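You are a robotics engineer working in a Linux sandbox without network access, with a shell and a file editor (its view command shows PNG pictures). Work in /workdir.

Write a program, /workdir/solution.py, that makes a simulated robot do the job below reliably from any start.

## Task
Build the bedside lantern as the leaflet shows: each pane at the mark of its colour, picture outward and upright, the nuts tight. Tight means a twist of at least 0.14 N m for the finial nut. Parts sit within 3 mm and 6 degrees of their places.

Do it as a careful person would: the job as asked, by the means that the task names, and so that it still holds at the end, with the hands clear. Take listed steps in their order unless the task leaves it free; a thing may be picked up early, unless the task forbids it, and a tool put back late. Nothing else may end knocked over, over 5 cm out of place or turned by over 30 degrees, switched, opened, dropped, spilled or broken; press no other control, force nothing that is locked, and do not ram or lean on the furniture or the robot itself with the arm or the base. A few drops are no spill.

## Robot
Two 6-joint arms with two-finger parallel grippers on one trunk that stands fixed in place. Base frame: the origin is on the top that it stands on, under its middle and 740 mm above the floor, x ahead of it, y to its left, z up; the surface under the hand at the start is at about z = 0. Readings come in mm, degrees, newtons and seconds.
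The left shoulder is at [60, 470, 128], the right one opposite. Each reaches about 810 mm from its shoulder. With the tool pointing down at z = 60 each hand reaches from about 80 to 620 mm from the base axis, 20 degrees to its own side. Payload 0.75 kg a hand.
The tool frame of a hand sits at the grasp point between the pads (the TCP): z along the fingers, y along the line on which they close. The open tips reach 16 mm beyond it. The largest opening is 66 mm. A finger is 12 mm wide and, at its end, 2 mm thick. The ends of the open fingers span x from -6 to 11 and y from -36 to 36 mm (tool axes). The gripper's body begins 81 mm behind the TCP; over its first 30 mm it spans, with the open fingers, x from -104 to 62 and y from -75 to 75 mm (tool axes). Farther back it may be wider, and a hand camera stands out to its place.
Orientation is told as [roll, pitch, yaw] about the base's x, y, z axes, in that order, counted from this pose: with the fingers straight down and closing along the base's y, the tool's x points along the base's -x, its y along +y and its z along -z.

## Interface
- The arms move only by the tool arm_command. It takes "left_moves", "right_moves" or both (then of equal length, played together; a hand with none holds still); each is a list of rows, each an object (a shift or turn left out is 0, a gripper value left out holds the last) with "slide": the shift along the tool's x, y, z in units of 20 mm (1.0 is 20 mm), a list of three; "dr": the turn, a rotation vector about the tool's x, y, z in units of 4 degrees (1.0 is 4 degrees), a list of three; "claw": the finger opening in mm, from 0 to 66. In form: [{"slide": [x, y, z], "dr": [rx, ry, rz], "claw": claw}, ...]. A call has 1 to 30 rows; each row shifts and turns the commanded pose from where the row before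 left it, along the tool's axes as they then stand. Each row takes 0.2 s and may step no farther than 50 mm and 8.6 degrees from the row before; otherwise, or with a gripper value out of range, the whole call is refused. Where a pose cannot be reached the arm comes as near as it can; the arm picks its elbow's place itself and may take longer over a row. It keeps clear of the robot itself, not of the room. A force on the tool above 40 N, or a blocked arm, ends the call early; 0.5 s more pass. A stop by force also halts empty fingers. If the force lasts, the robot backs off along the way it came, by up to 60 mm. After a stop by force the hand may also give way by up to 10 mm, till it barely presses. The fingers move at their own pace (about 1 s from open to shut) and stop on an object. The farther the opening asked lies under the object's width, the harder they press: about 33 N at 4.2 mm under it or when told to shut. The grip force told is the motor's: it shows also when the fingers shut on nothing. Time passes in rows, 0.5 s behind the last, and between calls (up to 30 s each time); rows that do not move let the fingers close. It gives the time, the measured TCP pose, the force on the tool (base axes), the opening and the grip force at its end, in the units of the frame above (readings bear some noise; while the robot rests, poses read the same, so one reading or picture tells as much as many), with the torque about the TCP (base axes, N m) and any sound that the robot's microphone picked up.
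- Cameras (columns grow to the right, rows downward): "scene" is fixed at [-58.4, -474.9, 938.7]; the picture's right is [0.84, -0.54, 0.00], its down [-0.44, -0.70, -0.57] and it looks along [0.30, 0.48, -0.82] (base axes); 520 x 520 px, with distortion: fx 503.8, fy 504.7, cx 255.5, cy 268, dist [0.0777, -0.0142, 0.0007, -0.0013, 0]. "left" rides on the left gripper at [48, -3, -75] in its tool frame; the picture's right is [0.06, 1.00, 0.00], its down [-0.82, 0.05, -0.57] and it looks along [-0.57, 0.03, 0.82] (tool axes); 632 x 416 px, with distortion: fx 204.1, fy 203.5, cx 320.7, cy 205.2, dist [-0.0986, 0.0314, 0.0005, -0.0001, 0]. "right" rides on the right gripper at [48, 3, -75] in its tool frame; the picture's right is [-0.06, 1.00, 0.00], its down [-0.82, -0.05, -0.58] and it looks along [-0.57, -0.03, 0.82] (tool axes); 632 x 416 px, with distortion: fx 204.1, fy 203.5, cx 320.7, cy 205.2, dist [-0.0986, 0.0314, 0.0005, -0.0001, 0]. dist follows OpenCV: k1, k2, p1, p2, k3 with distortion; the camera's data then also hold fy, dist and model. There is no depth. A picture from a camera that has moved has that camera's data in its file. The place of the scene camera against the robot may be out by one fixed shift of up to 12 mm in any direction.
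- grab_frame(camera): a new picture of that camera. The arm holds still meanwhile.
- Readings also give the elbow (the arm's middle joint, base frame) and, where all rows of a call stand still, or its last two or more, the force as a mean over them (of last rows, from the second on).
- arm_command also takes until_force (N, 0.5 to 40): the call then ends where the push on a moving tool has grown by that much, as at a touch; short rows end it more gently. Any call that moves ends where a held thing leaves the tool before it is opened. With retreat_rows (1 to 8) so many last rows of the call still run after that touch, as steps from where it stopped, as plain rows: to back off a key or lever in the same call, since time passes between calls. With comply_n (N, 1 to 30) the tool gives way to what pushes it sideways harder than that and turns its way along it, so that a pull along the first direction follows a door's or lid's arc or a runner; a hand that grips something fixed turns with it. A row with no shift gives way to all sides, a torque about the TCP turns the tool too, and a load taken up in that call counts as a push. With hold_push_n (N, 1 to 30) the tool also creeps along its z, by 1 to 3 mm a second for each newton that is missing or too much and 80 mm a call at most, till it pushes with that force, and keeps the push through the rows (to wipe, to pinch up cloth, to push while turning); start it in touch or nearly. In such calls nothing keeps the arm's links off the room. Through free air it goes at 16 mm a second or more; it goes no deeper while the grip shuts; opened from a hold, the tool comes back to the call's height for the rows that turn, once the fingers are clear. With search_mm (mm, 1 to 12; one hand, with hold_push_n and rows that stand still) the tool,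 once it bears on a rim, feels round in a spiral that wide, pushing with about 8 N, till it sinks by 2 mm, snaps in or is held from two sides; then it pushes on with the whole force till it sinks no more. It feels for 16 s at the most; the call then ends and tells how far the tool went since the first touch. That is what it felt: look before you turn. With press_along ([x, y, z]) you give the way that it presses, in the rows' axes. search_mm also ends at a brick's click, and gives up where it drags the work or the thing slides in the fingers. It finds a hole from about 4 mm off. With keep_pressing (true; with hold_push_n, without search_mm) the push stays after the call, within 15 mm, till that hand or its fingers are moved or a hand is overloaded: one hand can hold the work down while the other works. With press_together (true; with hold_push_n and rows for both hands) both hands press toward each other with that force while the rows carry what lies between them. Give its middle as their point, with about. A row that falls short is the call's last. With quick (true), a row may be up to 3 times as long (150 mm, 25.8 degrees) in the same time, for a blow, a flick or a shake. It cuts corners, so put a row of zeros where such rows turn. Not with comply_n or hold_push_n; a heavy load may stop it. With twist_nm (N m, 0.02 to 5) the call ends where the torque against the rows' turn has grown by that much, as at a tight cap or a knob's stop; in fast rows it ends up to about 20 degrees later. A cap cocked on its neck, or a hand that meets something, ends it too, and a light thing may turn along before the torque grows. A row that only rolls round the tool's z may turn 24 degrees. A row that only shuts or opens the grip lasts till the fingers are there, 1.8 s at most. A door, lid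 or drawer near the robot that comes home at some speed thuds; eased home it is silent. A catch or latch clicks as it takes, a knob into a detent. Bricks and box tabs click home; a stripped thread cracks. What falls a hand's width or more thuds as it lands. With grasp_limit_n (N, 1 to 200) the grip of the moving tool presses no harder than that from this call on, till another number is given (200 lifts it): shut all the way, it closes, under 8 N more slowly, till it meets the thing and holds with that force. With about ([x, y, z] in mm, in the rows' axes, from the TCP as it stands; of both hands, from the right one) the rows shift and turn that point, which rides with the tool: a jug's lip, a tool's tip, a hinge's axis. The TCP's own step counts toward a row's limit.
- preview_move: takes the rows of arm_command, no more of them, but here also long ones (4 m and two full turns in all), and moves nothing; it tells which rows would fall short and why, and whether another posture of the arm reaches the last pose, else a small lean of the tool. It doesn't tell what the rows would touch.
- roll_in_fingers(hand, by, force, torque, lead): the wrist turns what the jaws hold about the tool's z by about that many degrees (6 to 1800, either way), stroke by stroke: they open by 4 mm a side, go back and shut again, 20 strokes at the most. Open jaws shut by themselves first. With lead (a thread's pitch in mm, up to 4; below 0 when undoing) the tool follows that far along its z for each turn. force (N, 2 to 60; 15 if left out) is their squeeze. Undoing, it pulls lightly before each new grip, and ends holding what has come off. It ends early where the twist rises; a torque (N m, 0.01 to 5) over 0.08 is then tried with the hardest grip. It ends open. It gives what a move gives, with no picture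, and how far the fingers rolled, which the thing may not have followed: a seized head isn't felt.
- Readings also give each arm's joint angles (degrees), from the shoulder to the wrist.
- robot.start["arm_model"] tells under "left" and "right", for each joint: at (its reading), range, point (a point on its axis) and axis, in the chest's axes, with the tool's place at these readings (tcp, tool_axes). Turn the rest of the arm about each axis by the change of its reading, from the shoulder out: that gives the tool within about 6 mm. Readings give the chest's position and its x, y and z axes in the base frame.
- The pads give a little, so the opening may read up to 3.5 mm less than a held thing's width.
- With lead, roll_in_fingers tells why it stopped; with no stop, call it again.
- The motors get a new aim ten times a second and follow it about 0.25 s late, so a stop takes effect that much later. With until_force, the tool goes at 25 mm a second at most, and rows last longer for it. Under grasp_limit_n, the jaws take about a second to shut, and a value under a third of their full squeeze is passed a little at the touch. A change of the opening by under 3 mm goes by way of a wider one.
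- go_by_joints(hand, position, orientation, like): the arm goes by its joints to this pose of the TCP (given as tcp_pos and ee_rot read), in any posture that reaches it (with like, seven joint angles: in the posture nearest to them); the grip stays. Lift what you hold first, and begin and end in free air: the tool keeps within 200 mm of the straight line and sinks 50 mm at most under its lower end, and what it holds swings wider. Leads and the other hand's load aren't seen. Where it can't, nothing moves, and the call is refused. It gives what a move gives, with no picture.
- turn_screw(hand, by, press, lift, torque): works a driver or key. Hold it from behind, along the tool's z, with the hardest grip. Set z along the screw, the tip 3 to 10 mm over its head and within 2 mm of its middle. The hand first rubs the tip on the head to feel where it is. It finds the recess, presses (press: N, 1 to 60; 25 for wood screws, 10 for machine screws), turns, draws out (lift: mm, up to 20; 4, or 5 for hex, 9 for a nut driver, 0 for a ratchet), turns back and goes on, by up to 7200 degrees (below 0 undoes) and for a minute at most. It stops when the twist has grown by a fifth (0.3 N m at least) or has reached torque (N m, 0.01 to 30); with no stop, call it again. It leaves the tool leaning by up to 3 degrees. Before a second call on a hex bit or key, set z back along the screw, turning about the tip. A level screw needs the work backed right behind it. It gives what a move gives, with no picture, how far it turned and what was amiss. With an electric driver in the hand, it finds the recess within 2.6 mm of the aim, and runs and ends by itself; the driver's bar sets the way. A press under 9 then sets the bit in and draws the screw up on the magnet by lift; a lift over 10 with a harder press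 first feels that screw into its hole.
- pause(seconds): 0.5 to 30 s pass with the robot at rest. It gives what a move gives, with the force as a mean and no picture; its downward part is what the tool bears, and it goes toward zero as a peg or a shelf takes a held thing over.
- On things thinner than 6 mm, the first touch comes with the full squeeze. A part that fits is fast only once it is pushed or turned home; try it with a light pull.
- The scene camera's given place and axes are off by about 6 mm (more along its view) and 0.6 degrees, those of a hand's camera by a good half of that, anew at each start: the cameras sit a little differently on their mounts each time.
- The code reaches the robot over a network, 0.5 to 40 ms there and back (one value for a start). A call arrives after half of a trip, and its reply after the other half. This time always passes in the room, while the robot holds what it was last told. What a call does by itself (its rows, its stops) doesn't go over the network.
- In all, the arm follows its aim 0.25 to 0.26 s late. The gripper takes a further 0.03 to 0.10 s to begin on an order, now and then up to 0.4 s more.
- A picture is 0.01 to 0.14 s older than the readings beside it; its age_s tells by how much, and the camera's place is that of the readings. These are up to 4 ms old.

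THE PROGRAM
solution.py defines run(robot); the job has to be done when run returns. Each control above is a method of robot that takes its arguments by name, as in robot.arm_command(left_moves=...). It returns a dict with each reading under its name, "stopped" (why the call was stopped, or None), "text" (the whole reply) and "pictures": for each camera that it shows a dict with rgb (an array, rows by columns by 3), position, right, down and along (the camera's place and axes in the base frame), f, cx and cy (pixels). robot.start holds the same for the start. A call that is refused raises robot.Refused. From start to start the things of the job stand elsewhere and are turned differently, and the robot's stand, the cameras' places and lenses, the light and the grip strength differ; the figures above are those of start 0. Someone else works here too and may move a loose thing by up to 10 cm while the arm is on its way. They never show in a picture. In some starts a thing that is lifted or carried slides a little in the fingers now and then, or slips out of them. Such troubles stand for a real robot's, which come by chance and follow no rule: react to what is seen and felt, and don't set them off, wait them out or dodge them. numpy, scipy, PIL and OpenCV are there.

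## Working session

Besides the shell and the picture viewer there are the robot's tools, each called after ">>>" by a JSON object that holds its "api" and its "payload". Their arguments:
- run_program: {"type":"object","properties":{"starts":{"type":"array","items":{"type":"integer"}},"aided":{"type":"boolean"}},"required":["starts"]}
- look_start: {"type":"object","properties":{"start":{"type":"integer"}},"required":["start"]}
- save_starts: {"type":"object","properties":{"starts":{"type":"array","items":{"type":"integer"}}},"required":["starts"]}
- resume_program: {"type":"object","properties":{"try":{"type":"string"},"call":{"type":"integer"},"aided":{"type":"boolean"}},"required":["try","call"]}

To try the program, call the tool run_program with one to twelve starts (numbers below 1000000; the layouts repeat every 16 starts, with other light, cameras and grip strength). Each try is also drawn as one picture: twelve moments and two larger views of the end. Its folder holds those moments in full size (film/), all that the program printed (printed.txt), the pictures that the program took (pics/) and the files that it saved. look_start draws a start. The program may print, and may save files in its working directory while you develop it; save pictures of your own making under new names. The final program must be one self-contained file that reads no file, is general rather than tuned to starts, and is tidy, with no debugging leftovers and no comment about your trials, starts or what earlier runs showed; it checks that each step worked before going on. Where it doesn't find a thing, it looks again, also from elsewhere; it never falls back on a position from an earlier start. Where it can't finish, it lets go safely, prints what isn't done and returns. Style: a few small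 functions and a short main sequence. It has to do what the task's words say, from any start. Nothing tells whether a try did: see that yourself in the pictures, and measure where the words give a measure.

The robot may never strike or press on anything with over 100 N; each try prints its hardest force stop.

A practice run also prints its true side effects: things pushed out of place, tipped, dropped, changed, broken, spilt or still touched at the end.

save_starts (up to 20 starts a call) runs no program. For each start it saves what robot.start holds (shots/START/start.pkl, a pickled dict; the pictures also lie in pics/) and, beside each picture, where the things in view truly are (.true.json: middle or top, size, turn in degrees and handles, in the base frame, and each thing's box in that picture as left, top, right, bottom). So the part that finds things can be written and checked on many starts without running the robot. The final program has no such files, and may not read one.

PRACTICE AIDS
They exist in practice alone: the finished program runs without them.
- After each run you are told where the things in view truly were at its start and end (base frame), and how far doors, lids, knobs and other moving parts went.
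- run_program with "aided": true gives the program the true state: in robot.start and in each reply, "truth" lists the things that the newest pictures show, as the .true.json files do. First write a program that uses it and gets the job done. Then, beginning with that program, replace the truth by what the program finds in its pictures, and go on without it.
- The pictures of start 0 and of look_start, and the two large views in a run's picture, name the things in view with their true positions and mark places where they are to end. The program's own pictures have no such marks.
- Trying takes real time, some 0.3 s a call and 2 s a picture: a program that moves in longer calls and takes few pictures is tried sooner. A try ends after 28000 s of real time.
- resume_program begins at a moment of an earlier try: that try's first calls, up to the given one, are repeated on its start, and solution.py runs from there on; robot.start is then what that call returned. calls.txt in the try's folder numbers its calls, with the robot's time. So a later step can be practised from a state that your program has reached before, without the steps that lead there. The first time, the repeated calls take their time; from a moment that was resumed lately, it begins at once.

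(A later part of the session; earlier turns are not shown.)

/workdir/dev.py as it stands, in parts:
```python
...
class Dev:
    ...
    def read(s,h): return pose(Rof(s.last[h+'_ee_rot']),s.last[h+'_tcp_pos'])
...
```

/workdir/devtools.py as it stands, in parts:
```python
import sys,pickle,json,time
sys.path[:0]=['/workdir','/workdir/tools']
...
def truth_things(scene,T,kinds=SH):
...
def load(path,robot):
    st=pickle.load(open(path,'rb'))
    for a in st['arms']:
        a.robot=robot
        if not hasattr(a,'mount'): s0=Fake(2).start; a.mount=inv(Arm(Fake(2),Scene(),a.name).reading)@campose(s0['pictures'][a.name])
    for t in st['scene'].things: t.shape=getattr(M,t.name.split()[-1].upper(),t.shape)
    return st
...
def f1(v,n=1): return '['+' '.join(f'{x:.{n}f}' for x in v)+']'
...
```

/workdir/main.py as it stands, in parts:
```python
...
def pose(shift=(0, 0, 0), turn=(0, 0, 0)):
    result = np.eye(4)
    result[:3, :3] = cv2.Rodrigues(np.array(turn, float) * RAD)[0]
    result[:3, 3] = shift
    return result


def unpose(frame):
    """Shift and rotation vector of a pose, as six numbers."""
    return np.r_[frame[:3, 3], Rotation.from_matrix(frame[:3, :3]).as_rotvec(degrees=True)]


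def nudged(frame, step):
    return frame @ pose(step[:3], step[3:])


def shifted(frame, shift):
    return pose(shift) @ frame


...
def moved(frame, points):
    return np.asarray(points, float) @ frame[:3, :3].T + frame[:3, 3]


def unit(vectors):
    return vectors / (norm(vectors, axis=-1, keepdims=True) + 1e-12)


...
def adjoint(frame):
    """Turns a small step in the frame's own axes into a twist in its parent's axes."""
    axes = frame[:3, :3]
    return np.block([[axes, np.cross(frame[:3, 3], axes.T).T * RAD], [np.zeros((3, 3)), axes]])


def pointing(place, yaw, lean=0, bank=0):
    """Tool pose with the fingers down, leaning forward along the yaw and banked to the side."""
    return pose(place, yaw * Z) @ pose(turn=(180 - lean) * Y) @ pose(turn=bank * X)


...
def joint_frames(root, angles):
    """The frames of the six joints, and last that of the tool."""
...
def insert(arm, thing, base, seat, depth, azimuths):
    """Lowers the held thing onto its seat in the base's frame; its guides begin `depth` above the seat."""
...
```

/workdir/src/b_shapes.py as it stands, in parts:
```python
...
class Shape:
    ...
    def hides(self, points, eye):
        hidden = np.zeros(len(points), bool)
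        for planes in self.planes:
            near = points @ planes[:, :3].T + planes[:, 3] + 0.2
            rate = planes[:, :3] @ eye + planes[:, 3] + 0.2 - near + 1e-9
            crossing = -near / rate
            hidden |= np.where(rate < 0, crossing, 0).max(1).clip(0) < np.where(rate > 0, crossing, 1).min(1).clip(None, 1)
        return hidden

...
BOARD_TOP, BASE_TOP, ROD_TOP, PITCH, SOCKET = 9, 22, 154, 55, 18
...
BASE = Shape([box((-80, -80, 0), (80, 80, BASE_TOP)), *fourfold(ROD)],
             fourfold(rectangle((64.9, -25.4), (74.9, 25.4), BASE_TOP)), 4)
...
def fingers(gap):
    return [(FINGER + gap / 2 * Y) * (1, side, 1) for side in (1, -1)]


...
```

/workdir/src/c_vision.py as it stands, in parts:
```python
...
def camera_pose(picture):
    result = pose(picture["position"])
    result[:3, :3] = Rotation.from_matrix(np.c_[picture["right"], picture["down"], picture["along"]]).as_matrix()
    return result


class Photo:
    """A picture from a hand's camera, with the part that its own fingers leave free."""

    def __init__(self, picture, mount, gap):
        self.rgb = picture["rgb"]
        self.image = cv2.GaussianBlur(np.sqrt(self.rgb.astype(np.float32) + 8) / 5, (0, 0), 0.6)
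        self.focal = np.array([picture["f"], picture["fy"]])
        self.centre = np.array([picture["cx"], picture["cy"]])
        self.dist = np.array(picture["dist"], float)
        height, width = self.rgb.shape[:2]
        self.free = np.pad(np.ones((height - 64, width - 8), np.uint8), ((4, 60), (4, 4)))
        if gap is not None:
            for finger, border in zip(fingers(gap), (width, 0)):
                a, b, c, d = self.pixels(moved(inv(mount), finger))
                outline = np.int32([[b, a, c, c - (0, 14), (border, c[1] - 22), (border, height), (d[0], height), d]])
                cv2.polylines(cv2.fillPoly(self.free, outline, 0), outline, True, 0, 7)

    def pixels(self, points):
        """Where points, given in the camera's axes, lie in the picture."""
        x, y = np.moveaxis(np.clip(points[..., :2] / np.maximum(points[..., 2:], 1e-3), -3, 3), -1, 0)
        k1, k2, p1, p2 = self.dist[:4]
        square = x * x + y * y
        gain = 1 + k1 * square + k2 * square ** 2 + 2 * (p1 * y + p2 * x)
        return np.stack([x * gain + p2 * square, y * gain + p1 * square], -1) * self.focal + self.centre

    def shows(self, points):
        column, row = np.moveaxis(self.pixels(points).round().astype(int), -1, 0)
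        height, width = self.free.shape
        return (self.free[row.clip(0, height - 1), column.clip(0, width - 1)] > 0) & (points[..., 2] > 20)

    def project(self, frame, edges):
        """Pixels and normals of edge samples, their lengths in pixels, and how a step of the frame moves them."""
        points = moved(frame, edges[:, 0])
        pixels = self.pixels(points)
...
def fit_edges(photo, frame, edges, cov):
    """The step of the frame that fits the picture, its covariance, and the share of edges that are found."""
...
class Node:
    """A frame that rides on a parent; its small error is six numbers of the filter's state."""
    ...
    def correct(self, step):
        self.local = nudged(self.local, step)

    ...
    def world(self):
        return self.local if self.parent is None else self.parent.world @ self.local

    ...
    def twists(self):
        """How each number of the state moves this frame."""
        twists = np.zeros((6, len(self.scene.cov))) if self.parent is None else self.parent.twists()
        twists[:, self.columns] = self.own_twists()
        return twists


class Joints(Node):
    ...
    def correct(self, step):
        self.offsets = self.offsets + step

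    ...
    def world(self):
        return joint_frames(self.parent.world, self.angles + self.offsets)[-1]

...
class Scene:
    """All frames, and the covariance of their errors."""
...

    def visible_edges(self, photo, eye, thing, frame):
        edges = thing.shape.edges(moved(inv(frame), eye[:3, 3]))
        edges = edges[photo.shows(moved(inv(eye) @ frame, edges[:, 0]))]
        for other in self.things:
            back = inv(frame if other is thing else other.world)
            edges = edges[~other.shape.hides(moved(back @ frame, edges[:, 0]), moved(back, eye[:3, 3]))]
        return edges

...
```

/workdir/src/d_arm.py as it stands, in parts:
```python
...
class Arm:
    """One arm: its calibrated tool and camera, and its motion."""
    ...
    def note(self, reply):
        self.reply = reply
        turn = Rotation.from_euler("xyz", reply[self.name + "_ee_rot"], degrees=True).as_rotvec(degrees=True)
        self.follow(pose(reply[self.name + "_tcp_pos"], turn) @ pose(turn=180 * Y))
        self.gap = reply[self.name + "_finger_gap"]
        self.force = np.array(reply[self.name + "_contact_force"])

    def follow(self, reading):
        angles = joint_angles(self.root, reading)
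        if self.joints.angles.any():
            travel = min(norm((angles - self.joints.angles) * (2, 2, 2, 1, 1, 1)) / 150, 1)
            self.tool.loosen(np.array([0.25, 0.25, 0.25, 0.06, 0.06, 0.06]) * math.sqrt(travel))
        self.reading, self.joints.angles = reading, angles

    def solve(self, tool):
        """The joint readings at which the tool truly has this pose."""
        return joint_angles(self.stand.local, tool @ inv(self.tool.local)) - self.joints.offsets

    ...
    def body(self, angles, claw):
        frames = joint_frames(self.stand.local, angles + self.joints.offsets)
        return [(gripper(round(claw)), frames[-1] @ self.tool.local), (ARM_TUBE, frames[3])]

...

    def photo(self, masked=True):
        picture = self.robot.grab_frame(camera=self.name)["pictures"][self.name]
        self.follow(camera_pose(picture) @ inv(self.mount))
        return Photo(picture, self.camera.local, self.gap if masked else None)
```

View /tmp/a.png

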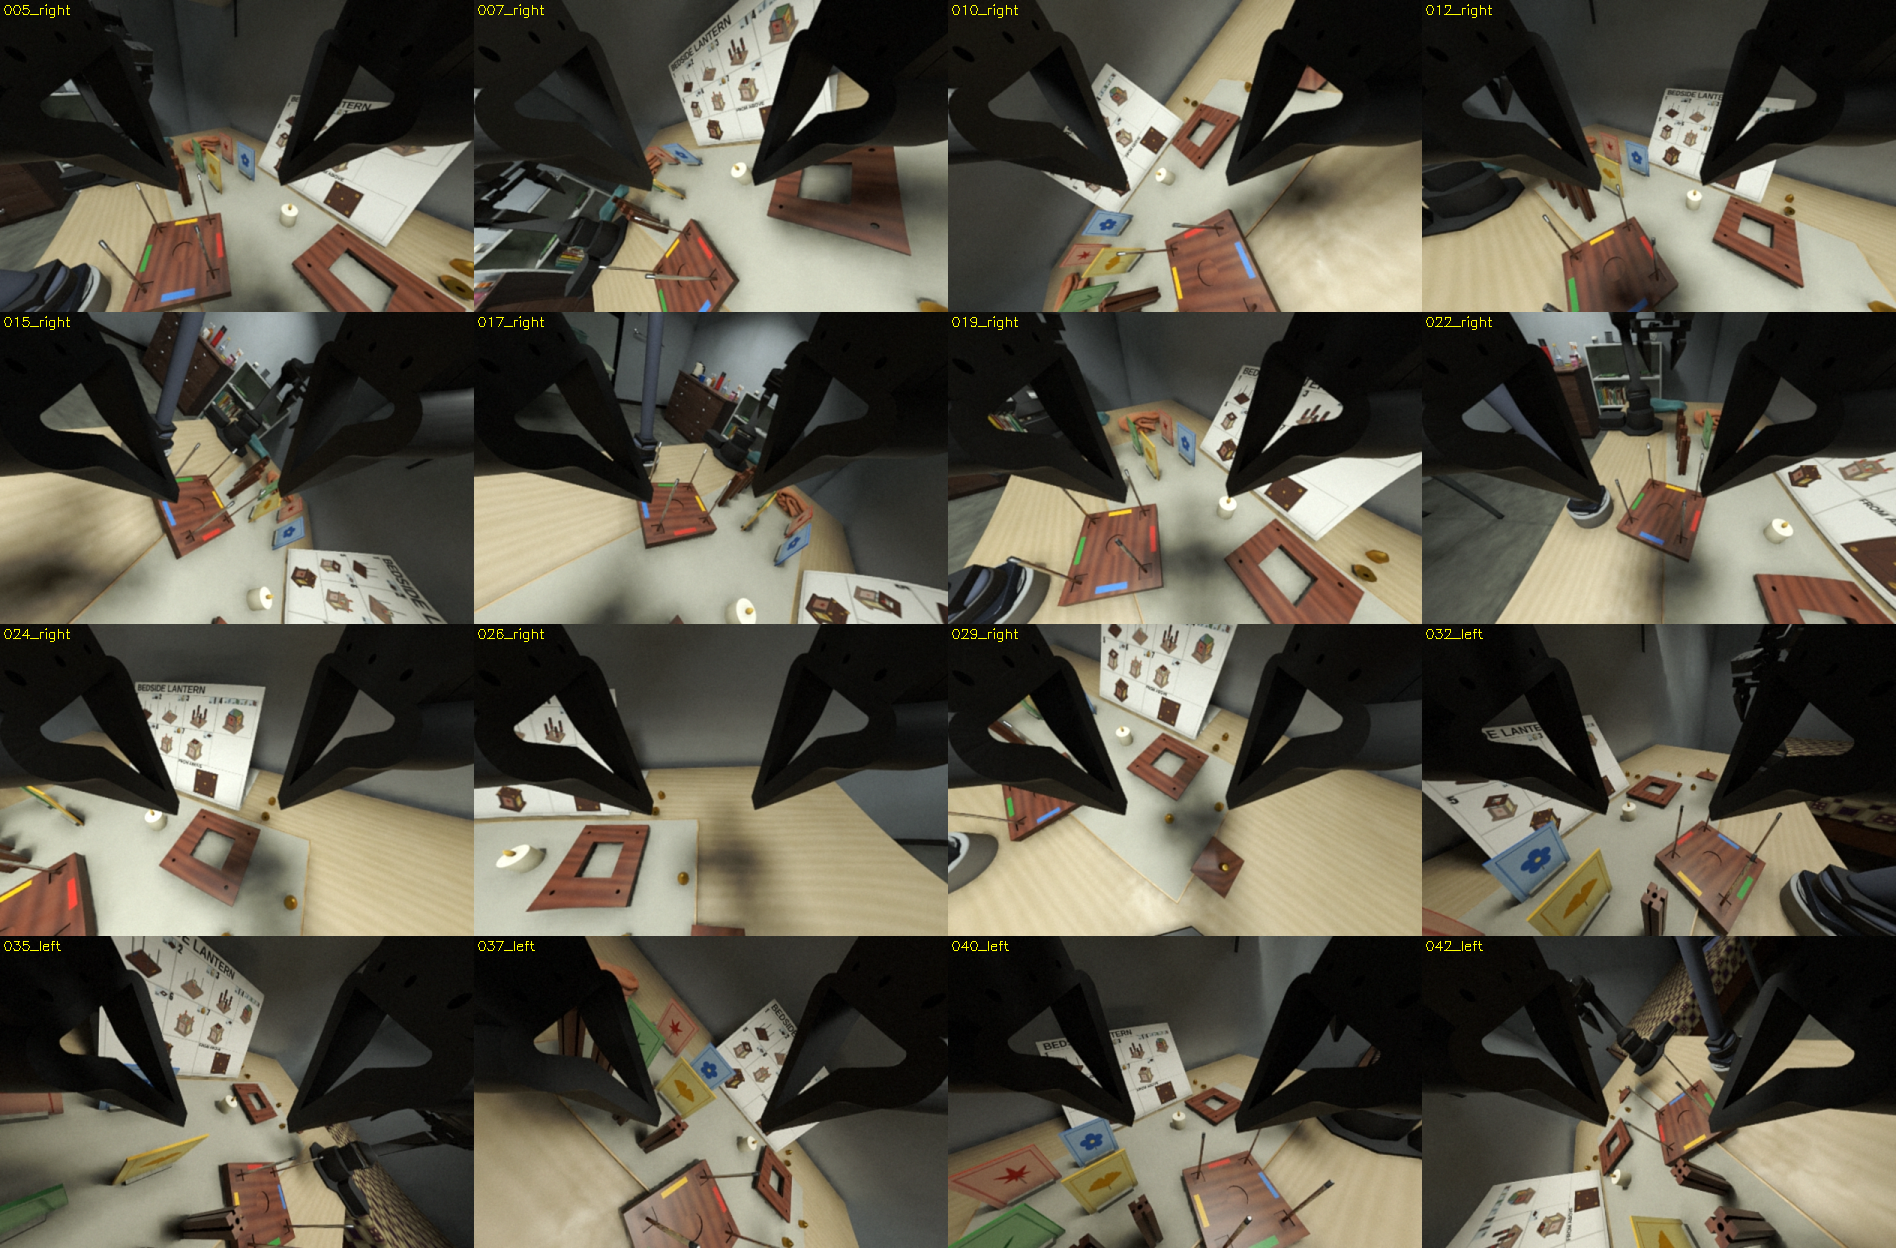

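```bash
cd /workdir && cp -r src old/src3 && python3 - <<'EOF'
import re
s=open('src/c_vision.py').read()
a=s.index('class Photo:'); b=s.index('    def pixels(self, points):')
s=s[:a]+'''class Photo:
    """A picture from a hand's camera, with the arm's reading and the part that its own fingers leave free."""

    def __init__(self, picture, arm):
        self.arm, self.reading, self.gap, self.rgb = arm, arm.reading, arm.gap, picture["rgb"]
        self.image = cv2.GaussianBlur(np.sqrt(self.rgb.astype(np.float32) + 8) / 5, (0, 0), 0.6)
        self.focal = np.array([picture["f"], picture["fy"]])
        self.centre = np.array([picture["cx"], picture["cy"]])
        self.dist = np.array(picture["dist"], float)

    @functools.cached_property
    def free(self):
        height, width = self.rgb.shape[:2]
        free = np.pad(np.ones((height - 64, width - 8), np.uint8), ((4, 60), (4, 4)))
        for finger, border in zip(fingers(self.gap), (width, 0)):
            a, b, c, d = self.pixels(moved(inv(self.arm.camera.local), finger))
            outline = np.int32([[b, a, c, c - (0, 14), (border, c[1] - 22), (border, height), (d[0], height), d]])
            cv2.polylines(cv2.fillPoly(free, outline, 0), outline, True, 0, 7)
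        return free

    def recall(self):
        """Sets the arm's estimate to where this photo was taken, and gives the camera's pose."""
        self.arm.follow(self.reading)
        return self.arm.camera.world

'''+s[b:]
a=s.index('    def visible_edges(')
s=s[:a]+'''    def visible_edges(self, photo, thing, frame):
        """The edges that the photo would show of a thing at this pose, with those of all parts mounted on it."""
        eye, seen = photo.arm.camera.world, []
        parts = [part for part in self.things if thing in (part, part.parent)]
        placed = [(part.shape, frame @ inv(thing.world) @ part.world) for part in parts]
        for shape, place in placed:
            edges = shape.edges(moved(inv(place), eye[:3, 3]))
            seen.append(np.stack([moved(place, edges[:, 0]), edges[:, 1] @ place[:3, :3].T], 1))
        edges = np.vstack(seen)
        edges = edges[photo.shows(moved(inv(eye), edges[:, 0]))]
        placed += [(other.shape, other.world) for other in self.things if other not in parts]
        for shape, place in placed + photo.arm.other.body(photo.arm.other.joints.angles, photo.arm.other.gap):
            edges = edges[~shape.hides(moved(inv(place), edges[:, 0]), moved(inv(place), eye[:3, 3]))]
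        return np.stack([moved(inv(frame), edges[:, 0]), edges[:, 1] @ frame[:3, :3]], 1)

    def relation(self, camera, thing):
        """How the state moves a thing against a camera, and the covariance of that."""
        effect = inv(adjoint(thing.world)) @ (thing.twists() - camera.twists())
        return effect, effect @ self.cov @ effect.T + np.diag(np.square([0.12, 0.12, 0.12, 0.06, 0.06, 0.06]))

    def update(self, camera, thing, step, left):
        """Takes in that the thing, seen from the camera, lies this step away, with this covariance left."""
        effect, cov = self.relation(camera, thing)
        gain = self.cov @ effect.T @ inv(cov)
        self.cov = self.cov - gain @ (cov - left) @ gain.T
        self.cov = (self.cov + self.cov.T) / 2
        for node in self.nodes:
            node.correct(gain[node.columns] @ step)

    def hint(self, camera, thing, frame, slack):
        """Takes in a rough sighting of the thing."""
        weights = 1 / np.square(slack)
        left = inv(inv(self.relation(camera, thing)[1]) + np.diag(weights))
        self.update(camera, thing, left @ (weights * unpose(inv(thing.world) @ frame)), left)

    def measure(self, photo, thing, edges=None, needed=0.4):
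        """Fits a thing to a photo and, if enough of its edges are found, updates all. None if it is not in view."""
        camera = photo.arm.camera
        edges = self.visible_edges(photo, thing, thing.world) if edges is None else edges
        if len(edges) < 12:
            return None
        step, left, found = fit_edges(photo, inv(camera.world) @ thing.world, edges, self.relation(camera, thing)[1])
        if found >= needed:
            self.update(camera, thing, step, left)
        return found


'''
open('src/c_vision.py','w').write(s)
s=open('src/d_arm.py').read()
a=s.index('    def photo(self')
s=s[:a]+'''    def photo(self):
        picture = self.robot.grab_frame(camera=self.name)["pictures"][self.name]
        self.follow(camera_pose(picture) @ inv(self.mount))
        return Photo(picture, self)


'''
open('src/d_arm.py','w').write(s)
s=open('src/b_shapes.py').read()
s=s.replace('''        hidden = np.zeros(len(points), bool)
        for planes in self.planes:
''','''        hidden, rays = np.zeros(len(points), bool), unit(points - eye)
        if not np.any(norm(np.cross(self.middle - eye, rays), axis=1) < self.radius):
            return hidden
        for planes in self.planes:
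''')
open('src/b_shapes.py','w').write(s)
EOF
cat > src/e_look.py <<'EOF'
# ---------------------------------------------------------------- looking

def look(photo, things=None):
    """Updates the estimate from a photo. Gives the share of edges found for each thing in view."""
    eye, scene = photo.recall()[:3, 3], photo.arm.scene
    things = things or [thing for thing in scene.things if thing.parent not in scene.things]
    ranges = {thing: norm(thing.world[:3, 3] - eye) / thing.shape.radius for thing in things}
    found = {thing: scene.measure(photo, thing) for thing in sorted(things, key=ranges.get) if ranges[thing] < 28}
    return {thing: share for thing, share in found.items() if share is not None}


def measure_mount(photo):
    """Finds the camera's place on the gripper from the outline of the open fingers."""
    shares = np.linspace(0.05, 0.95, 12)[:, None]
    edges = np.vstack([np.stack([finger[a] + shares * (finger[b] - finger[a]), 0 * shares + (finger[b] - finger[a]) / 12], 1)
                       for finger in fingers(photo.gap) for a, b in ((0, 2), (1, 3), (0, 1))])
    return photo.arm.scene.measure(photo, photo.arm.tool, edges, 0.6)


def gaze(arm, target, azimuth, dip, distance, roll=0):
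    """The tool pose at which the camera sees the target in the free part of its picture."""
    turn = pointing((0, 0, 0), azimuth, 90 - dip)
    eye = target - distance * turn[:3, 2]
    turn = turn @ pose(turn=roll * Z) @ pose(turn=10 * Y)
    return shifted(turn, eye - turn[:3, :3] @ arm.camera.local[:3, 3])


def best_fit(photo, thing, guesses, slack):
    """Fits the thing from each of several poses. Gives the largest share of edges found, and that fit's pose."""
    eye, fits = photo.recall(), [(0, guesses[0])]
    for guess in guesses:
        edges = thing.scene.visible_edges(photo, thing, guess)
        if len(edges) >= 12:
            step, _, found = fit_edges(photo, inv(eye) @ guess, edges, np.diag(np.square(slack)))
            fits.append((found, nudged(guess, step)))
    return max(fits, key=lambda fit: fit[0])


# ---------------------------------------------------------------- finding things by their colours

CELL = 3
GRID = np.stack(np.meshgrid(np.arange(-60, 680, CELL), np.arange(-560, 640, CELL), 0, indexing="ij"), -1)[:, :, 0]
MARKS = ("green", "blue", "red", "yellow")
COLOURS = {  # hue, its tolerance, least saturation, least and greatest brightness against the surroundings
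    "green": (112, 30, 0.25, 0.25, 9), "blue": (218, 25, 0.2, 0.25, 9), "red": (5, 12, 0.5, 0.6, 9),
    "yellow": (44, 10, 0.55, 0.7, 9), "wood": (15, 16, 0.25, 0, 0.8), "brass": (39, 10, 0.62, 0, 9)}


def coloured(photo, colour):
    """For each pixel, 1 if it has this colour."""
    hue, saturation, value = cv2.split(cv2.cvtColor(photo.rgb.astype(np.float32), cv2.COLOR_RGB2HSV))
    value = value / np.percentile(value[photo.free > 0], 80)
    middle, tolerance, least, darkest, brightest = COLOURS[colour]
    return np.float32((abs((hue - middle + 180) % 360 - 180) < tolerance) & (saturation > least) & (darkest < value) & (value < brightest))


def plan_view(photos, colour, height):
    """For each cell of the grid, the share of photos that show this colour at this height over it."""
    total, views = 0, 0.3
    for photo in photos:
        points = moved(inv(photo.recall()), GRID + height * Z)
        weight = photo.shows(points) * np.minimum(1, (400 / norm(points, axis=-1)) ** 3)
        total += weight * cv2.remap(coloured(photo, colour), np.float32(photo.pixels(points)), None, cv2.INTER_LINEAR)
        views += weight
    return np.float32(total / views)


def match(pattern, yaws):
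    """The best score and pose of a pattern, which lists plan views with weights and points in its own frame."""
    best = []
    for yaw in yaws:
        score = sum(weight / len(points) * np.roll(view, -(moved(pose(turn=yaw * Z), points)[k, :2] / CELL).round().astype(int), (0, 1))
                    for view, weight, points in pattern for k in range(len(points)))
        cell = np.unravel_index(score.argmax(), score.shape)
        best.append((score[cell], pose(GRID[cell], yaw * Z)))
    return max(best, key=lambda option: option[0])


def spot_base(photos):
    """Score and pose of the base, by the ring of its four marks."""
    pattern = []
    for k, colour in enumerate(MARKS):
        view = plan_view(photos, colour, BOARD_TOP + BASE_TOP)
        view = cv2.GaussianBlur(cv2.dilate(view, np.ones((3, 3))), (0, 0), 1)
        turn = pose(turn=90 * k * Z)
        pattern += [(view, 0.25, moved(turn, [(70, -15, 0), (70, 15, 0)])), (view, -0.25, moved(turn, [(45, 0, 0), (95, 0, 0)]))]
    score, place = match(pattern, range(0, 360, 6))
    return score, shifted(place, BOARD_TOP * Z)


EOF
cat build.sh; sed -i 's/^import sys,pickle,json,time$/import sys,pickle,json,time/' devtools.py; ./build.sh
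cat > tools/sv.py <<'EOF'
import sys; sys.path.insert(0,'/workdir')
from devtools import *
def survey_data(i):
    d=pickle.load(open(glob.glob(f'/workdir/runs/03[45]_start{i}/survey.pkl')[0],'rb'))
    class R: start=d['start']
    sc=Scene(); arms={h:Arm(R,sc,h) for h in('left','right')}; L,Rr=arms.values(); L.other,Rr.other=Rr,L
    P=[]
    for a in arms.values(): a.follow(joint_frames(a.root,a.solve(a.home))[-1])
    for name,reply,picture in d['shots']:
        a=arms[name]; a.note(reply); P.append(Photo(picture,a))
    T={}
    for t in d['truth']: T[(t['name'],tuple(np.round(np.array(t['centre'])/8)))]=t
    from layouts import things
    T=things(i%16)
    if i%16==12: T.append(dict(name='battery candle',centre=[28,65,19],tilt=90,yaw=92,foot_top_z=[0,38]))
    return sc,arms,P,T
def home(a): a.follow(joint_frames(a.root,a.solve(a.home))[-1])
EOF
cat > /tmp/t1.py <<'EOF'
import sys; sys.path.insert(0,'/workdir/tools')
from sv import *
for i in map(int,sys.argv[1:]):
    sc,arms,P,T=survey_data(i); tb=truth_things(Scene(),[dict(t,tilt=0) for t in T if t['name']=='lantern base'])['base'][0].world
    t0=time.time(); out=[]; base=None
    for p in P:
        home(p.arm.other); p.recall(); m=measure_mount(p)
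    for p in P:
        home(p.arm.other)
        s,f=spot_base([p]); e=unpose(inv(tb)@f); o=f'{s:.2f}/{norm(e[:2]):.0f},{e[5]:.0f}'
        if s>.35:
            if base is None: base=Node(sc,None,f,(40,40,2,2,2,10),BASE,'base')
            found,fit=best_fit(p,base,[f],(6,6,12,3,3,3)); o+=f'/{found:.2f}'
            if found>.55: sc.hint(p.arm.camera,base,fit,(2,2,3,1,1,1))
        if base: o+=':%.2f'%look(p).get(base,0)
        out.append(o)
    print(i,f'{time.time()-t0:.0f}s',f1(unpose(inv(tb)@base.world))); print('  ',*out[:11]); print('  ',*out[11:])
EOF
export OMP_NUM_THREADS=1; python3 /tmp/t1.py 16 17 26 29
```

```text
#!/bin/sh
cd /workdir; cat src/*.py > main.py; python3 -c "import main"
16 4s [-0.5 -1.7 -0.4 -0.0 -0.1 -0.2]
   0.67/7,-0/0.82:0.82 0.64/16,-0/0.83:0.83 0.66/3,-0/0.88:0.87 0.66/1,-0/0.87:0.86 0.70/3,-0/0.83:0.83 0.66/3,-0/0.81:0.82 0.66/1,-0/0.91:0.91 0.57/5,-0/0.87:0.85 0.61/4,-0/0.75:0.75 0.26/354,-60:0.69 0.18/200,102:0.00
   0.76/9,-0/0.92:0.92 0.76/6,-0/0.91:0.91 0.76/6,-0/0.91:0.91 0.77/2,-0/0.92:0.93 0.74/4,-0/0.91:0.91 0.76/2,-0/0.91:0.92 0.66/2,-0/0.89:0.88 0.75/2,-0/0.93:0.93 0.73/2,-0/0.84:0.83 0.41/324,-150/0.20:0.70 0.27/218,-30:0.67
17 3s [-3.1 6.7 0.2 -0.3 -0.8 0.9]
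   0.60/28,0/0.79:0.81 0.54/11,0/0.85:0.83 0.60/5,-6/0.84:0.85 0.48/8,6/0.85:0.86 0.54/9,-6/0.84:0.84 0.59/11,-6/0.80:0.82 0.65/11,0/0.80:0.83 0.19/347,-90:0.78 0.20/8,0:0.67 0.20/346,-96:0.00 0.15/215,126:0.00
   0.28/153,156:0.44 0.53/28,6/0.74:0.81 0.38/11,0/0.86:0.88 0.38/9,0/0.91:0.47 0.26/147,156:0.29 0.28/137,150:0.77 0.38/3,0/0.89:0.80 0.33/5,-6:0.63 0.55/8,-6/0.91:0.88 0.32/8,6:0.56 0.46/8,0/0.92:0.88
26 3s [-0.8 -2.3 -1.1 -0.2 0.2 -0.1]
   0.69/17,-6/0.80:0.80 0.58/19,-6/0.80:0.81 0.67/8,0/0.88:0.88 0.68/4,0/0.90:0.89 0.65/8,0/0.84:0.82 0.47/4,0/0.83:0.83 0.68/4,0/0.92:0.92 0.65/2,0/0.83:0.83 0.43/6,6/0.68:0.71 0.44/9,6/0.82:0.78 0.48/4,0/0.86:0.78
   0.70/5,0/0.82:0.82 0.66/13,0/0.84:0.83 0.64/1,0/0.81:0.81 0.71/4,0/0.79:0.79 0.64/4,6/0.82:0.82 0.66/5,6/0.89:0.88 0.66/2,-6/0.85:0.85 0.68/2,0/0.91:0.90 0.46/4,0/0.92:0.89 0.43/279,36/0.17:0.80 0.31/274,24:0.75
29 3s [4.1 0.7 5.8 -1.1 3.2 -0.3]
   0.72/5,3/0.88:0.89 0.50/26,3/0.87:0.89 0.54/9,3/0.90:0.93 0.66/5,3/0.87:0.89 0.71/9,3/0.87:0.88 0.65/1,3/0.88:0.89 0.76/3,3/0.90:0.91 0.76/5,-3/0.96:0.95 0.21/3,9:0.78 0.23/415,123:0.00 0.17/6,-3:0.81
   0.65/34,3/0.87:0.88 0.60/3,3/0.79:0.80 0.38/5,-3/0.79:0.83 0.60/2,3/0.86:0.89 0.72/5,3/0.88:0.87 0.75/3,-3/0.80:0.82 0.61/5,-3/0.88:0.90 0.72/2,-3/0.90:0.92 0.33/378,21:0.73 0.37/363,21/0.22:0.00 0.35/361,39:0.00
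```

```bash
cd /workdir && cat >> tools/sv.py <<'EOF'
def calibrated(i):
    sc,arms,P,T=survey_data(i)
    for p in P: home(p.arm.other); p.recall(); measure_mount(p)
    S=[spot_base([p]) for p in P]; base=Node(sc,None,max(S,key=lambda s:s[0])[1],(40,40,3,2,2,10),BASE,'base')
    for (s,f),p in sorted(zip(S,P),key=lambda x:-x[0][0])[:16]:
        home(p.arm.other); found,fit=best_fit(p,base,[f],(6,6,12,3,3,3))
        if found>.65: sc.hint(p.arm.camera,base,fit,(2,2,3,1,1,1)); look(p)
    return sc,arms,P,T,base
EOF
cat > /tmp/t2.py <<'EOF'
import sys; sys.path.insert(0,'/workdir/tools')
from sv import *
rows=[]; st={}
for i in range(16,32):
    sc,arms,P,T,base=calibrated(i); tiles=[]
    # close crops of the candle, from the photos
    c=[t for t in T if t['name']=='battery candle'][0]; C=np.array(c['centre'],float)-(c['tilt']<45)*5*Z
    ps=sorted([p for p in P if p.shows(moved(inv(p.recall()),C))],key=lambda p:norm(p.recall()[:3,3]-C))
    for p in ps[:10]:
        u=p.pixels(moved(inv(p.recall()),C)); r=204*55/norm(p.recall()[:3,3]-C)
        tiles.append(cv2.warpAffine(p.rgb,np.array([[-45/r,0,45+45/r*u[0]],[0,-45/r,45+45/r*u[1]]]),(90,90),flags=cv2.INTER_CUBIC)[...,::-1])
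    tiles+=[np.zeros((90,90,3),np.uint8)]*(10-len(tiles)); rows.append(np.hstack(tiles)); print(i,len(ps),end='; ')
cv2.imwrite('/tmp/a.png',np.hstack([np.vstack(rows[:8]),np.vstack(rows[8:])]))
EOF
export OMP_NUM_THREADS=1; time python3 /tmp/t2.py
```

```text
16 13; 17 11; 18 10; 19 11; 20 14; 21 20; 22 16; 23 5; 24 18; 25 17; 26 15; 27 17; 28 8; 29 20; 30 17; 31 18; 
real	0m55.551s
user	0m51.599s
sys	0m5.167s
```

View /tmp/a.png

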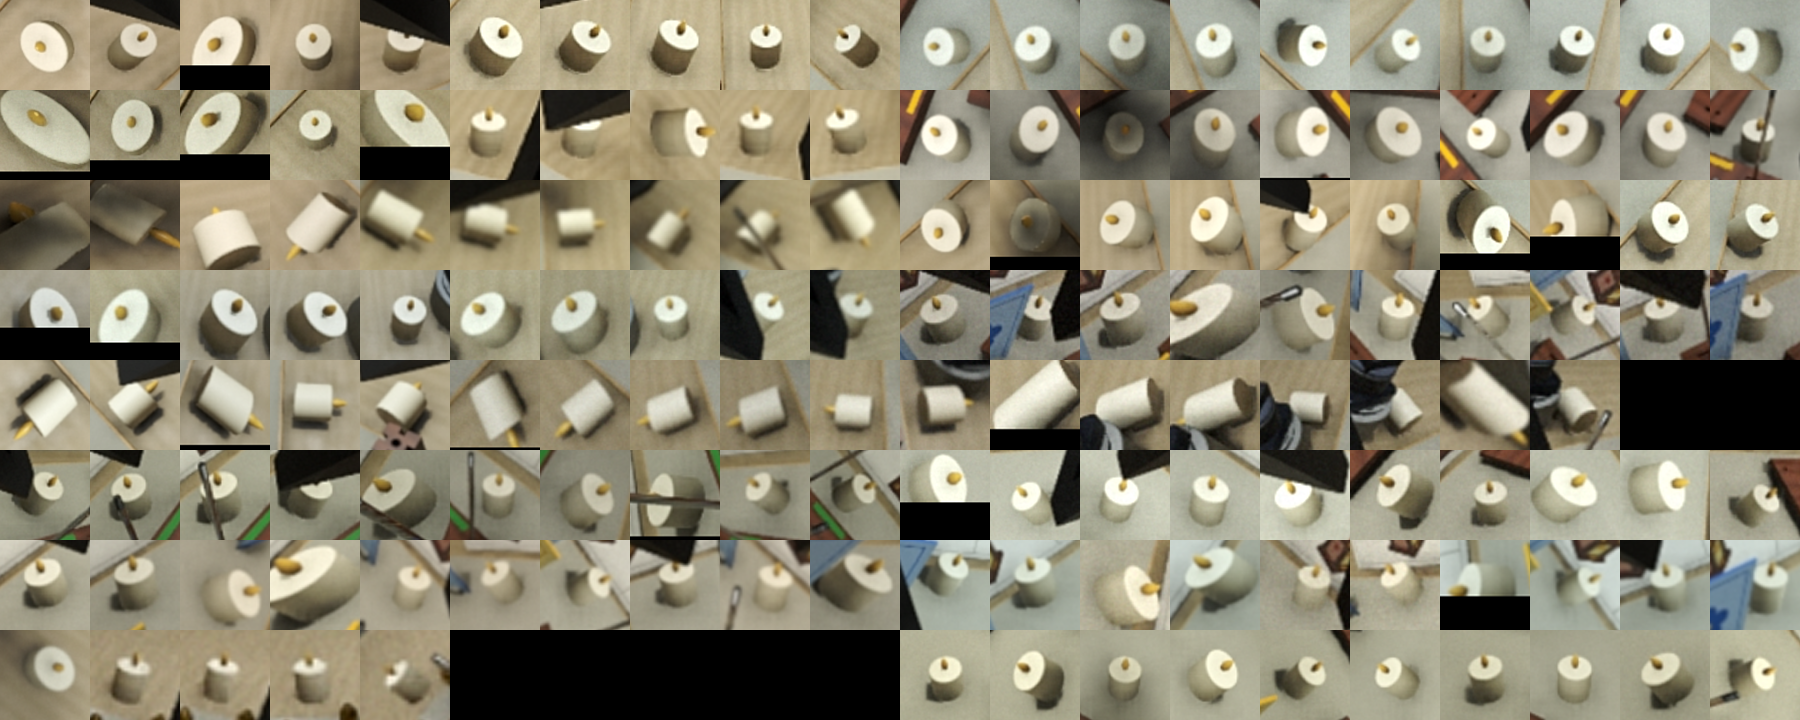

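```bash
cd /workdir && cat > /tmp/t3.py <<'EOF'
import sys; sys.path.insert(0,'/workdir/tools')
from sv import *
rows=[]
for i,name,k in ((17,'finial nut',116),(20,'finial nut',116),(29,'finial nut',116),(29,'finial nut',0),(22,'finial nut',0),(18,'lantern roof',0),(20,'lantern roof',0),(23,'lantern roof',0)):
    sc,arms,P,T,base=calibrated(i); tiles=[]
    c=sorted([t for t in T if t['name']==name],key=lambda t:abs(t['tilt']-k))[0]; C=np.array(c['centre'],float); print(i,c)
    ps=sorted([p for p in P if p.shows(moved(inv(p.recall()),C))],key=lambda p:norm(p.recall()[:3,3]-C))
    for p in ps[:10]:
        u=p.pixels(moved(inv(p.recall()),C)); r=204*(30 if 'nut' in name else 80)/norm(p.recall()[:3,3]-C)
        tiles.append(cv2.warpAffine(p.rgb,np.array([[-60/r,0,60+60/r*u[0]],[0,-60/r,60+60/r*u[1]]]),(120,120),flags=cv2.INTER_CUBIC)[...,::-1])
    tiles+=[np.zeros((120,120,3),np.uint8)]*(10-len(tiles)); rows.append(np.hstack(tiles))
cv2.imwrite('/tmp/a.png',np.vstack(rows))
EOF
export OMP_NUM_THREADS=1; time python3 /tmp/t3.py | cut -c1-260; python3 -c "
import cv2,numpy as np
a=[cv2.imread(f'/workdir/runs/032_start2/'+f) for f in ('o0460r.jpg',)]
import glob; print(sorted(glob.glob('/workdir/runs/032_start2/pics/*png'))[:12])"
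```

```text
17 {'name': 'finial nut', 'centre': [542.0, -50.0, 8.0], 'size': [20.0, 20.0, 24.0], 'yaw': -76.0, 'tilt': 116, 'foot_top_z': [-9.0, 26.0], 'box': [567, 193, 594, 204]}
20 {'name': 'finial nut', 'centre': [499.0, -415.0, 8.0], 'size': [20.0, 20.0, 24.0], 'yaw': -44.0, 'tilt': 116, 'foot_top_z': [-9.0, 26.0]}
29 {'name': 'finial nut', 'centre': [542.0, -278.0, 8.0], 'size': [20.0, 20.0, 24.0], 'yaw': -36.0, 'tilt': 116, 'foot_top_z': [-9.0, 26.0], 'box': [256, 225, 268, 237]}
29 {'name': 'finial nut', 'centre': [295.0, -288.0, 21.0], 'size': [20.0, 20.0, 24.0], 'yaw': 106.0, 'tilt': 0, 'foot_top_z': [9.0, 33.0], 'box': [198, 90, 218, 108]}
22 {'name': 'finial nut', 'centre': [327.0, -368.0, 21.0], 'size': [20.0, 20.0, 24.0], 'yaw': -174.0, 'tilt': 0, 'foot_top_z': [9.0, 33.0], 'box': [179, 101, 199, 119]}
18 {'name': 'lantern roof', 'centre': [399.0, -357.0, 28.0], 'size': [80.0, 80.0, 44.0], 'yaw': -93.0, 'tilt': 11, 'foot_top_z': [-2.0, 58.0], 'box': [140, 128, 201, 180]}
20 {'name': 'lantern roof', 'centre': [147.0, -217.0, 27.0], 'size': [80.0, 80.0, 44.0], 'yaw': -177.0, 'tilt': 9, 'foot_top_z': [-1.0, 55.0], 'box': [184, -93, 291, 28]}
23 {'name': 'lantern roof', 'centre': [18.0, -128.0, 22.0], 'size': [80.0, 80.0, 44.0], 'yaw': -159.0, 'tilt': 0, 'foot_top_z': [0.0, 44.0]}
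['/workdir/runs/032_start2/pics/502_left.png', '/workdir/runs/032_start2/pics/504_right.png', '/workdir/runs/032_start2/pics/507_right.png', '/workdir/runs/032_start2/pics/512_right.png', '/workdir/runs/032_start2/pics/516_right.png', '/workdir/runs/032_start2/pics/519_right.png', '/workdir/runs/032_start2/pics/520_left.png', '/workdir/runs/032_start2/pics/523_right.png', '/workdir/runs/032_start2/pics/524_left.png', '/workdir/runs/032_start2/pics/527_right.png', '/workdir/runs/032_start2/pics/528_left.png', '/workdir/runs/032_start2/pics/535_right.png']
real	0m27.600s
user	0m25.280s
sys	0m2.938s
```

View /tmp/a.png

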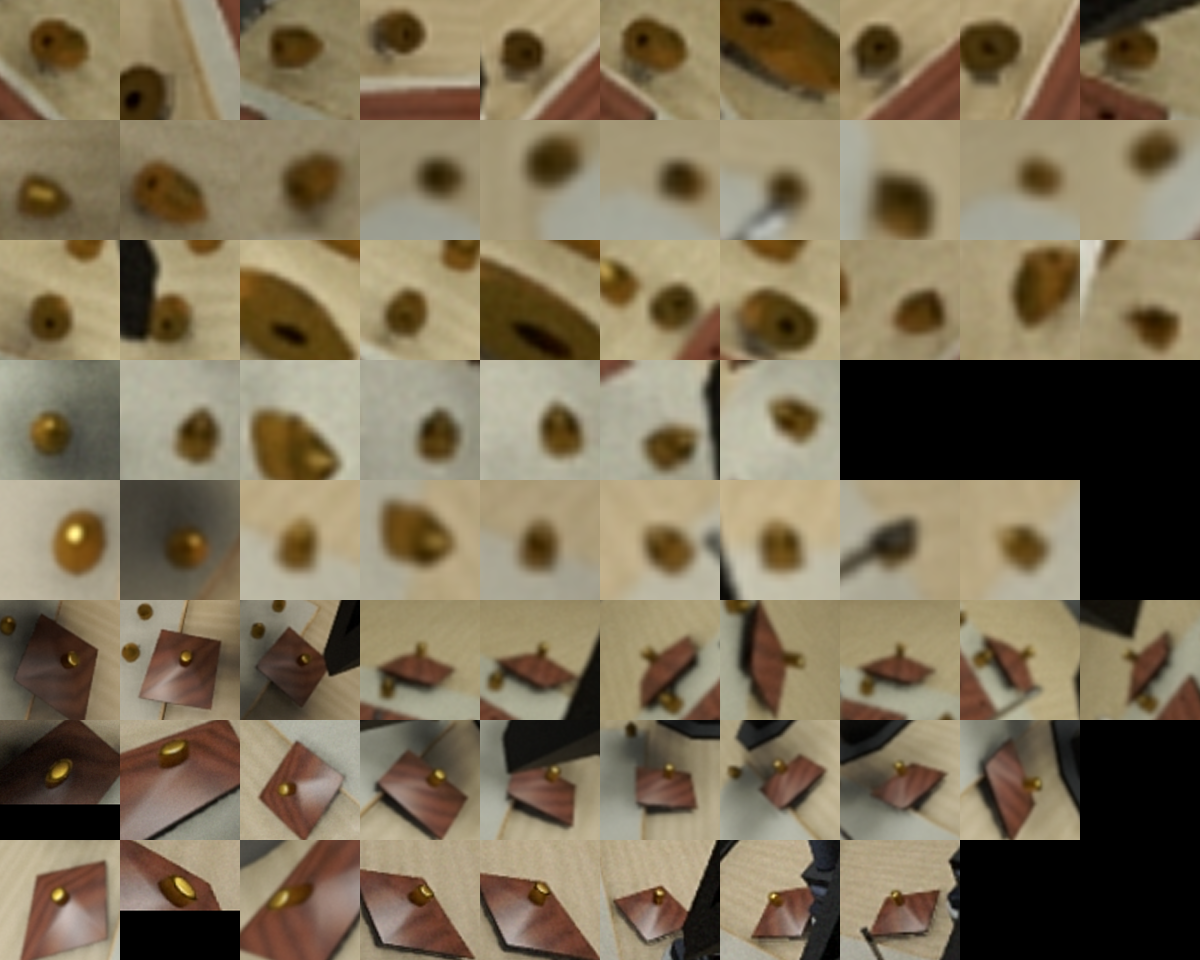

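```bash
cd /workdir && cat > /tmp/t4.py <<'EOF'
import sys; sys.path.insert(0,'/workdir/tools')
from sv import *
import pickle
for i in map(int,sys.argv[1:]):
    sc,arms,P,T,base=calibrated(i)
    def sample(pts,k=6):
        out=[]
        for C in pts:
            ps=sorted([p for p in P if p.shows(moved(inv(p.recall()),C))],key=lambda p:norm(p.recall()[:3,3]-C))[:k]
            for p in ps:
                u=p.pixels(moved(inv(p.recall()),C)).round().astype(int); h=cv2.cvtColor(p.rgb.astype(np.float32),cv2.COLOR_RGB2HSV)
                v=h[u[1],u[0]].copy(); v[2]/=np.percentile(h[...,2][p.free>0],80); v[0]=(v[0]+90)%360-90; out.append(v)
        q=np.percentile(out,(15,50,85),axis=0); return 'h%.0f/%.0f/%.0f s%.2f/%.2f/%.2f v%.2f/%.2f/%.2f'%tuple(q.T.ravel())
    g=lambda n:[np.array(t['centre'],float) for t in T if t['name']==n]
    fr=g('top frame')[0]
    print(i,'nut',sample([c-3*Z*(c[2]>10) for c in g('finial nut')],4),'| roof',sample([g('lantern roof')[0]+(a,b,-4) for a in (-18,18) for b in (-18,18)],4),'| table',sample([np.array((100.,y,0)) for y in (-300,-350,-250,300)]),'| post',sample(g('corner post')))
EOF
export OMP_NUM_THREADS=1; (python3 /tmp/t4.py 16 17 18 19 20 21 22 23 > /tmp/o1 &  python3 /tmp/t4.py 24 25 26 27 28 29 30 31 > /tmp/o2; wait; cat /tmp/o1 /tmp/o2)
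```

```text
16 nut h37/38/41 s0.84/0.87/0.91 v0.38/0.45/0.55 | roof h18/19/28 s0.43/0.48/0.59 v0.40/0.61/0.68 | table h39/43/45 s0.26/0.29/0.35 v0.81/0.89/0.96 | post h19/22/26 s0.46/0.67/0.70 v0.23/0.28/0.32
17 nut h38/40/42 s0.30/0.81/0.88 v0.52/0.57/0.84 | roof h18/19/22 s0.42/0.49/0.55 v0.51/0.62/0.74 | table h42/42/45 s0.28/0.33/0.36 v0.81/0.88/0.98 | post h23/28/30 s0.48/0.57/0.71 v0.20/0.27/0.33
18 nut h37/39/41 s0.79/0.85/0.90 v0.35/0.44/0.74 | roof h17/19/21 s0.34/0.55/0.65 v0.36/0.49/0.68 | table h39/44/46 s0.28/0.33/0.35 v0.81/0.92/0.98 | post h19/22/33 s0.40/0.64/0.70 v0.25/0.30/0.33
19 nut h42/43/46 s0.65/0.80/0.87 v0.35/0.49/0.59 | roof h16/21/31 s0.37/0.51/0.58 v0.44/0.50/0.59 | table h45/47/50 s0.16/0.22/0.26 v0.76/0.89/0.98 | post h22/25/34 s0.22/0.48/0.65 v0.17/0.26/0.33
20 nut h38/41/46 s0.24/0.39/0.73 v0.48/0.56/0.69 | roof h14/19/24 s0.35/0.52/0.67 v0.24/0.54/0.77 | table h31/43/44 s0.29/0.31/0.40 v0.68/0.79/0.94 | post h19/24/34 s0.30/0.54/0.70 v0.22/0.28/0.38
21 nut h38/39/40 s0.83/0.87/0.93 v0.34/0.42/0.60 | roof h16/18/22 s0.40/0.53/0.61 v0.34/0.56/0.69 | table h43/44/45 s0.32/0.34/0.35 v0.91/0.95/1.01 | post h20/23/32 s0.43/0.58/0.70 v0.20/0.29/0.38
22 nut h35/38/39 s0.75/0.83/0.88 v0.41/0.50/0.60 | roof h17/18/30 s0.28/0.49/0.59 v0.34/0.51/0.63 | table h38/40/42 s0.28/0.34/0.37 v0.76/0.89/0.98 | post h20/24/31 s0.37/0.58/0.66 v0.22/0.30/0.40
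23 nut h37/39/42 s0.67/0.80/0.98 v0.25/0.40/0.56 | roof h14/16/27 s0.19/0.54/0.60 v0.57/0.68/0.97 | table h43/56/67 s0.08/0.10/0.13 v0.82/0.97/1.02 | post h18/21/29 s0.33/0.56/0.66 v0.19/0.26/0.43
24 nut h40/42/45 s0.74/0.78/0.83 v0.39/0.48/0.69 | roof h14/19/36 s0.28/0.31/0.46 v0.43/0.56/0.79 | table h44/47/50 s0.17/0.23/0.26 v0.80/0.85/1.00 | post h21/25/35 s0.30/0.47/0.60 v0.21/0.29/0.34
25 nut h39/40/41 s0.76/0.82/0.86 v0.33/0.46/0.53 | roof h16/18/36 s0.25/0.52/0.65 v0.33/0.56/0.92 | table h39/41/41 s0.23/0.29/0.33 v0.74/0.88/0.99 | post h19/23/31 s0.32/0.57/0.66 v0.17/0.28/0.36
26 nut h38/39/42 s0.83/0.86/0.90 v0.38/0.46/0.51 | roof h17/22/40 s0.20/0.49/0.57 v0.27/0.34/0.71 | table h40/45/48 s0.24/0.27/0.35 v0.77/0.87/1.01 | post h20/23/30 s0.33/0.58/0.70 v0.16/0.28/0.34
27 nut h37/39/41 s0.79/0.86/0.89 v0.35/0.46/0.60 | roof h16/18/21 s0.35/0.57/0.61 v0.51/0.59/0.83 | table h38/40/42 s0.25/0.29/0.35 v0.83/0.90/1.00 | post h17/22/26 s0.34/0.59/0.71 v0.18/0.28/0.36
28 nut h38/40/42 s0.79/0.86/0.92 v0.29/0.36/0.59 | roof h18/21/26 s0.46/0.56/0.61 v0.45/0.51/0.63 | table h36/56/57 s0.09/0.11/0.24 v0.46/0.91/0.97 | post h18/21/28 s0.26/0.52/0.72 v0.18/0.24/0.36
29 nut h37/39/43 s0.47/0.73/0.80 v0.46/0.53/0.81 | roof h16/21/37 s0.29/0.48/0.60 v0.47/0.64/0.99 | table h42/44/46 s0.23/0.31/0.33 v0.80/0.89/1.02 | post h21/25/30 s0.27/0.50/0.71 v0.22/0.29/0.47
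30 nut h38/39/47 s0.38/0.84/0.92 v0.40/0.50/0.59 | roof h17/20/43 s0.13/0.45/0.56 v0.32/0.62/0.75 | table h41/50/53 s0.22/0.25/0.34 v0.77/0.90/0.96 | post h20/28/35 s0.28/0.50/0.60 v0.18/0.30/0.42
31 nut h40/41/42 s0.81/0.87/0.96 v0.38/0.45/0.55 | roof h19/20/33 s0.37/0.58/0.62 v0.36/0.59/0.87 | table h43/43/44 s0.30/0.35/0.38 v0.83/0.89/0.99 | post h24/26/37 s0.39/0.50/0.64 v0.20/0.28/0.34
```

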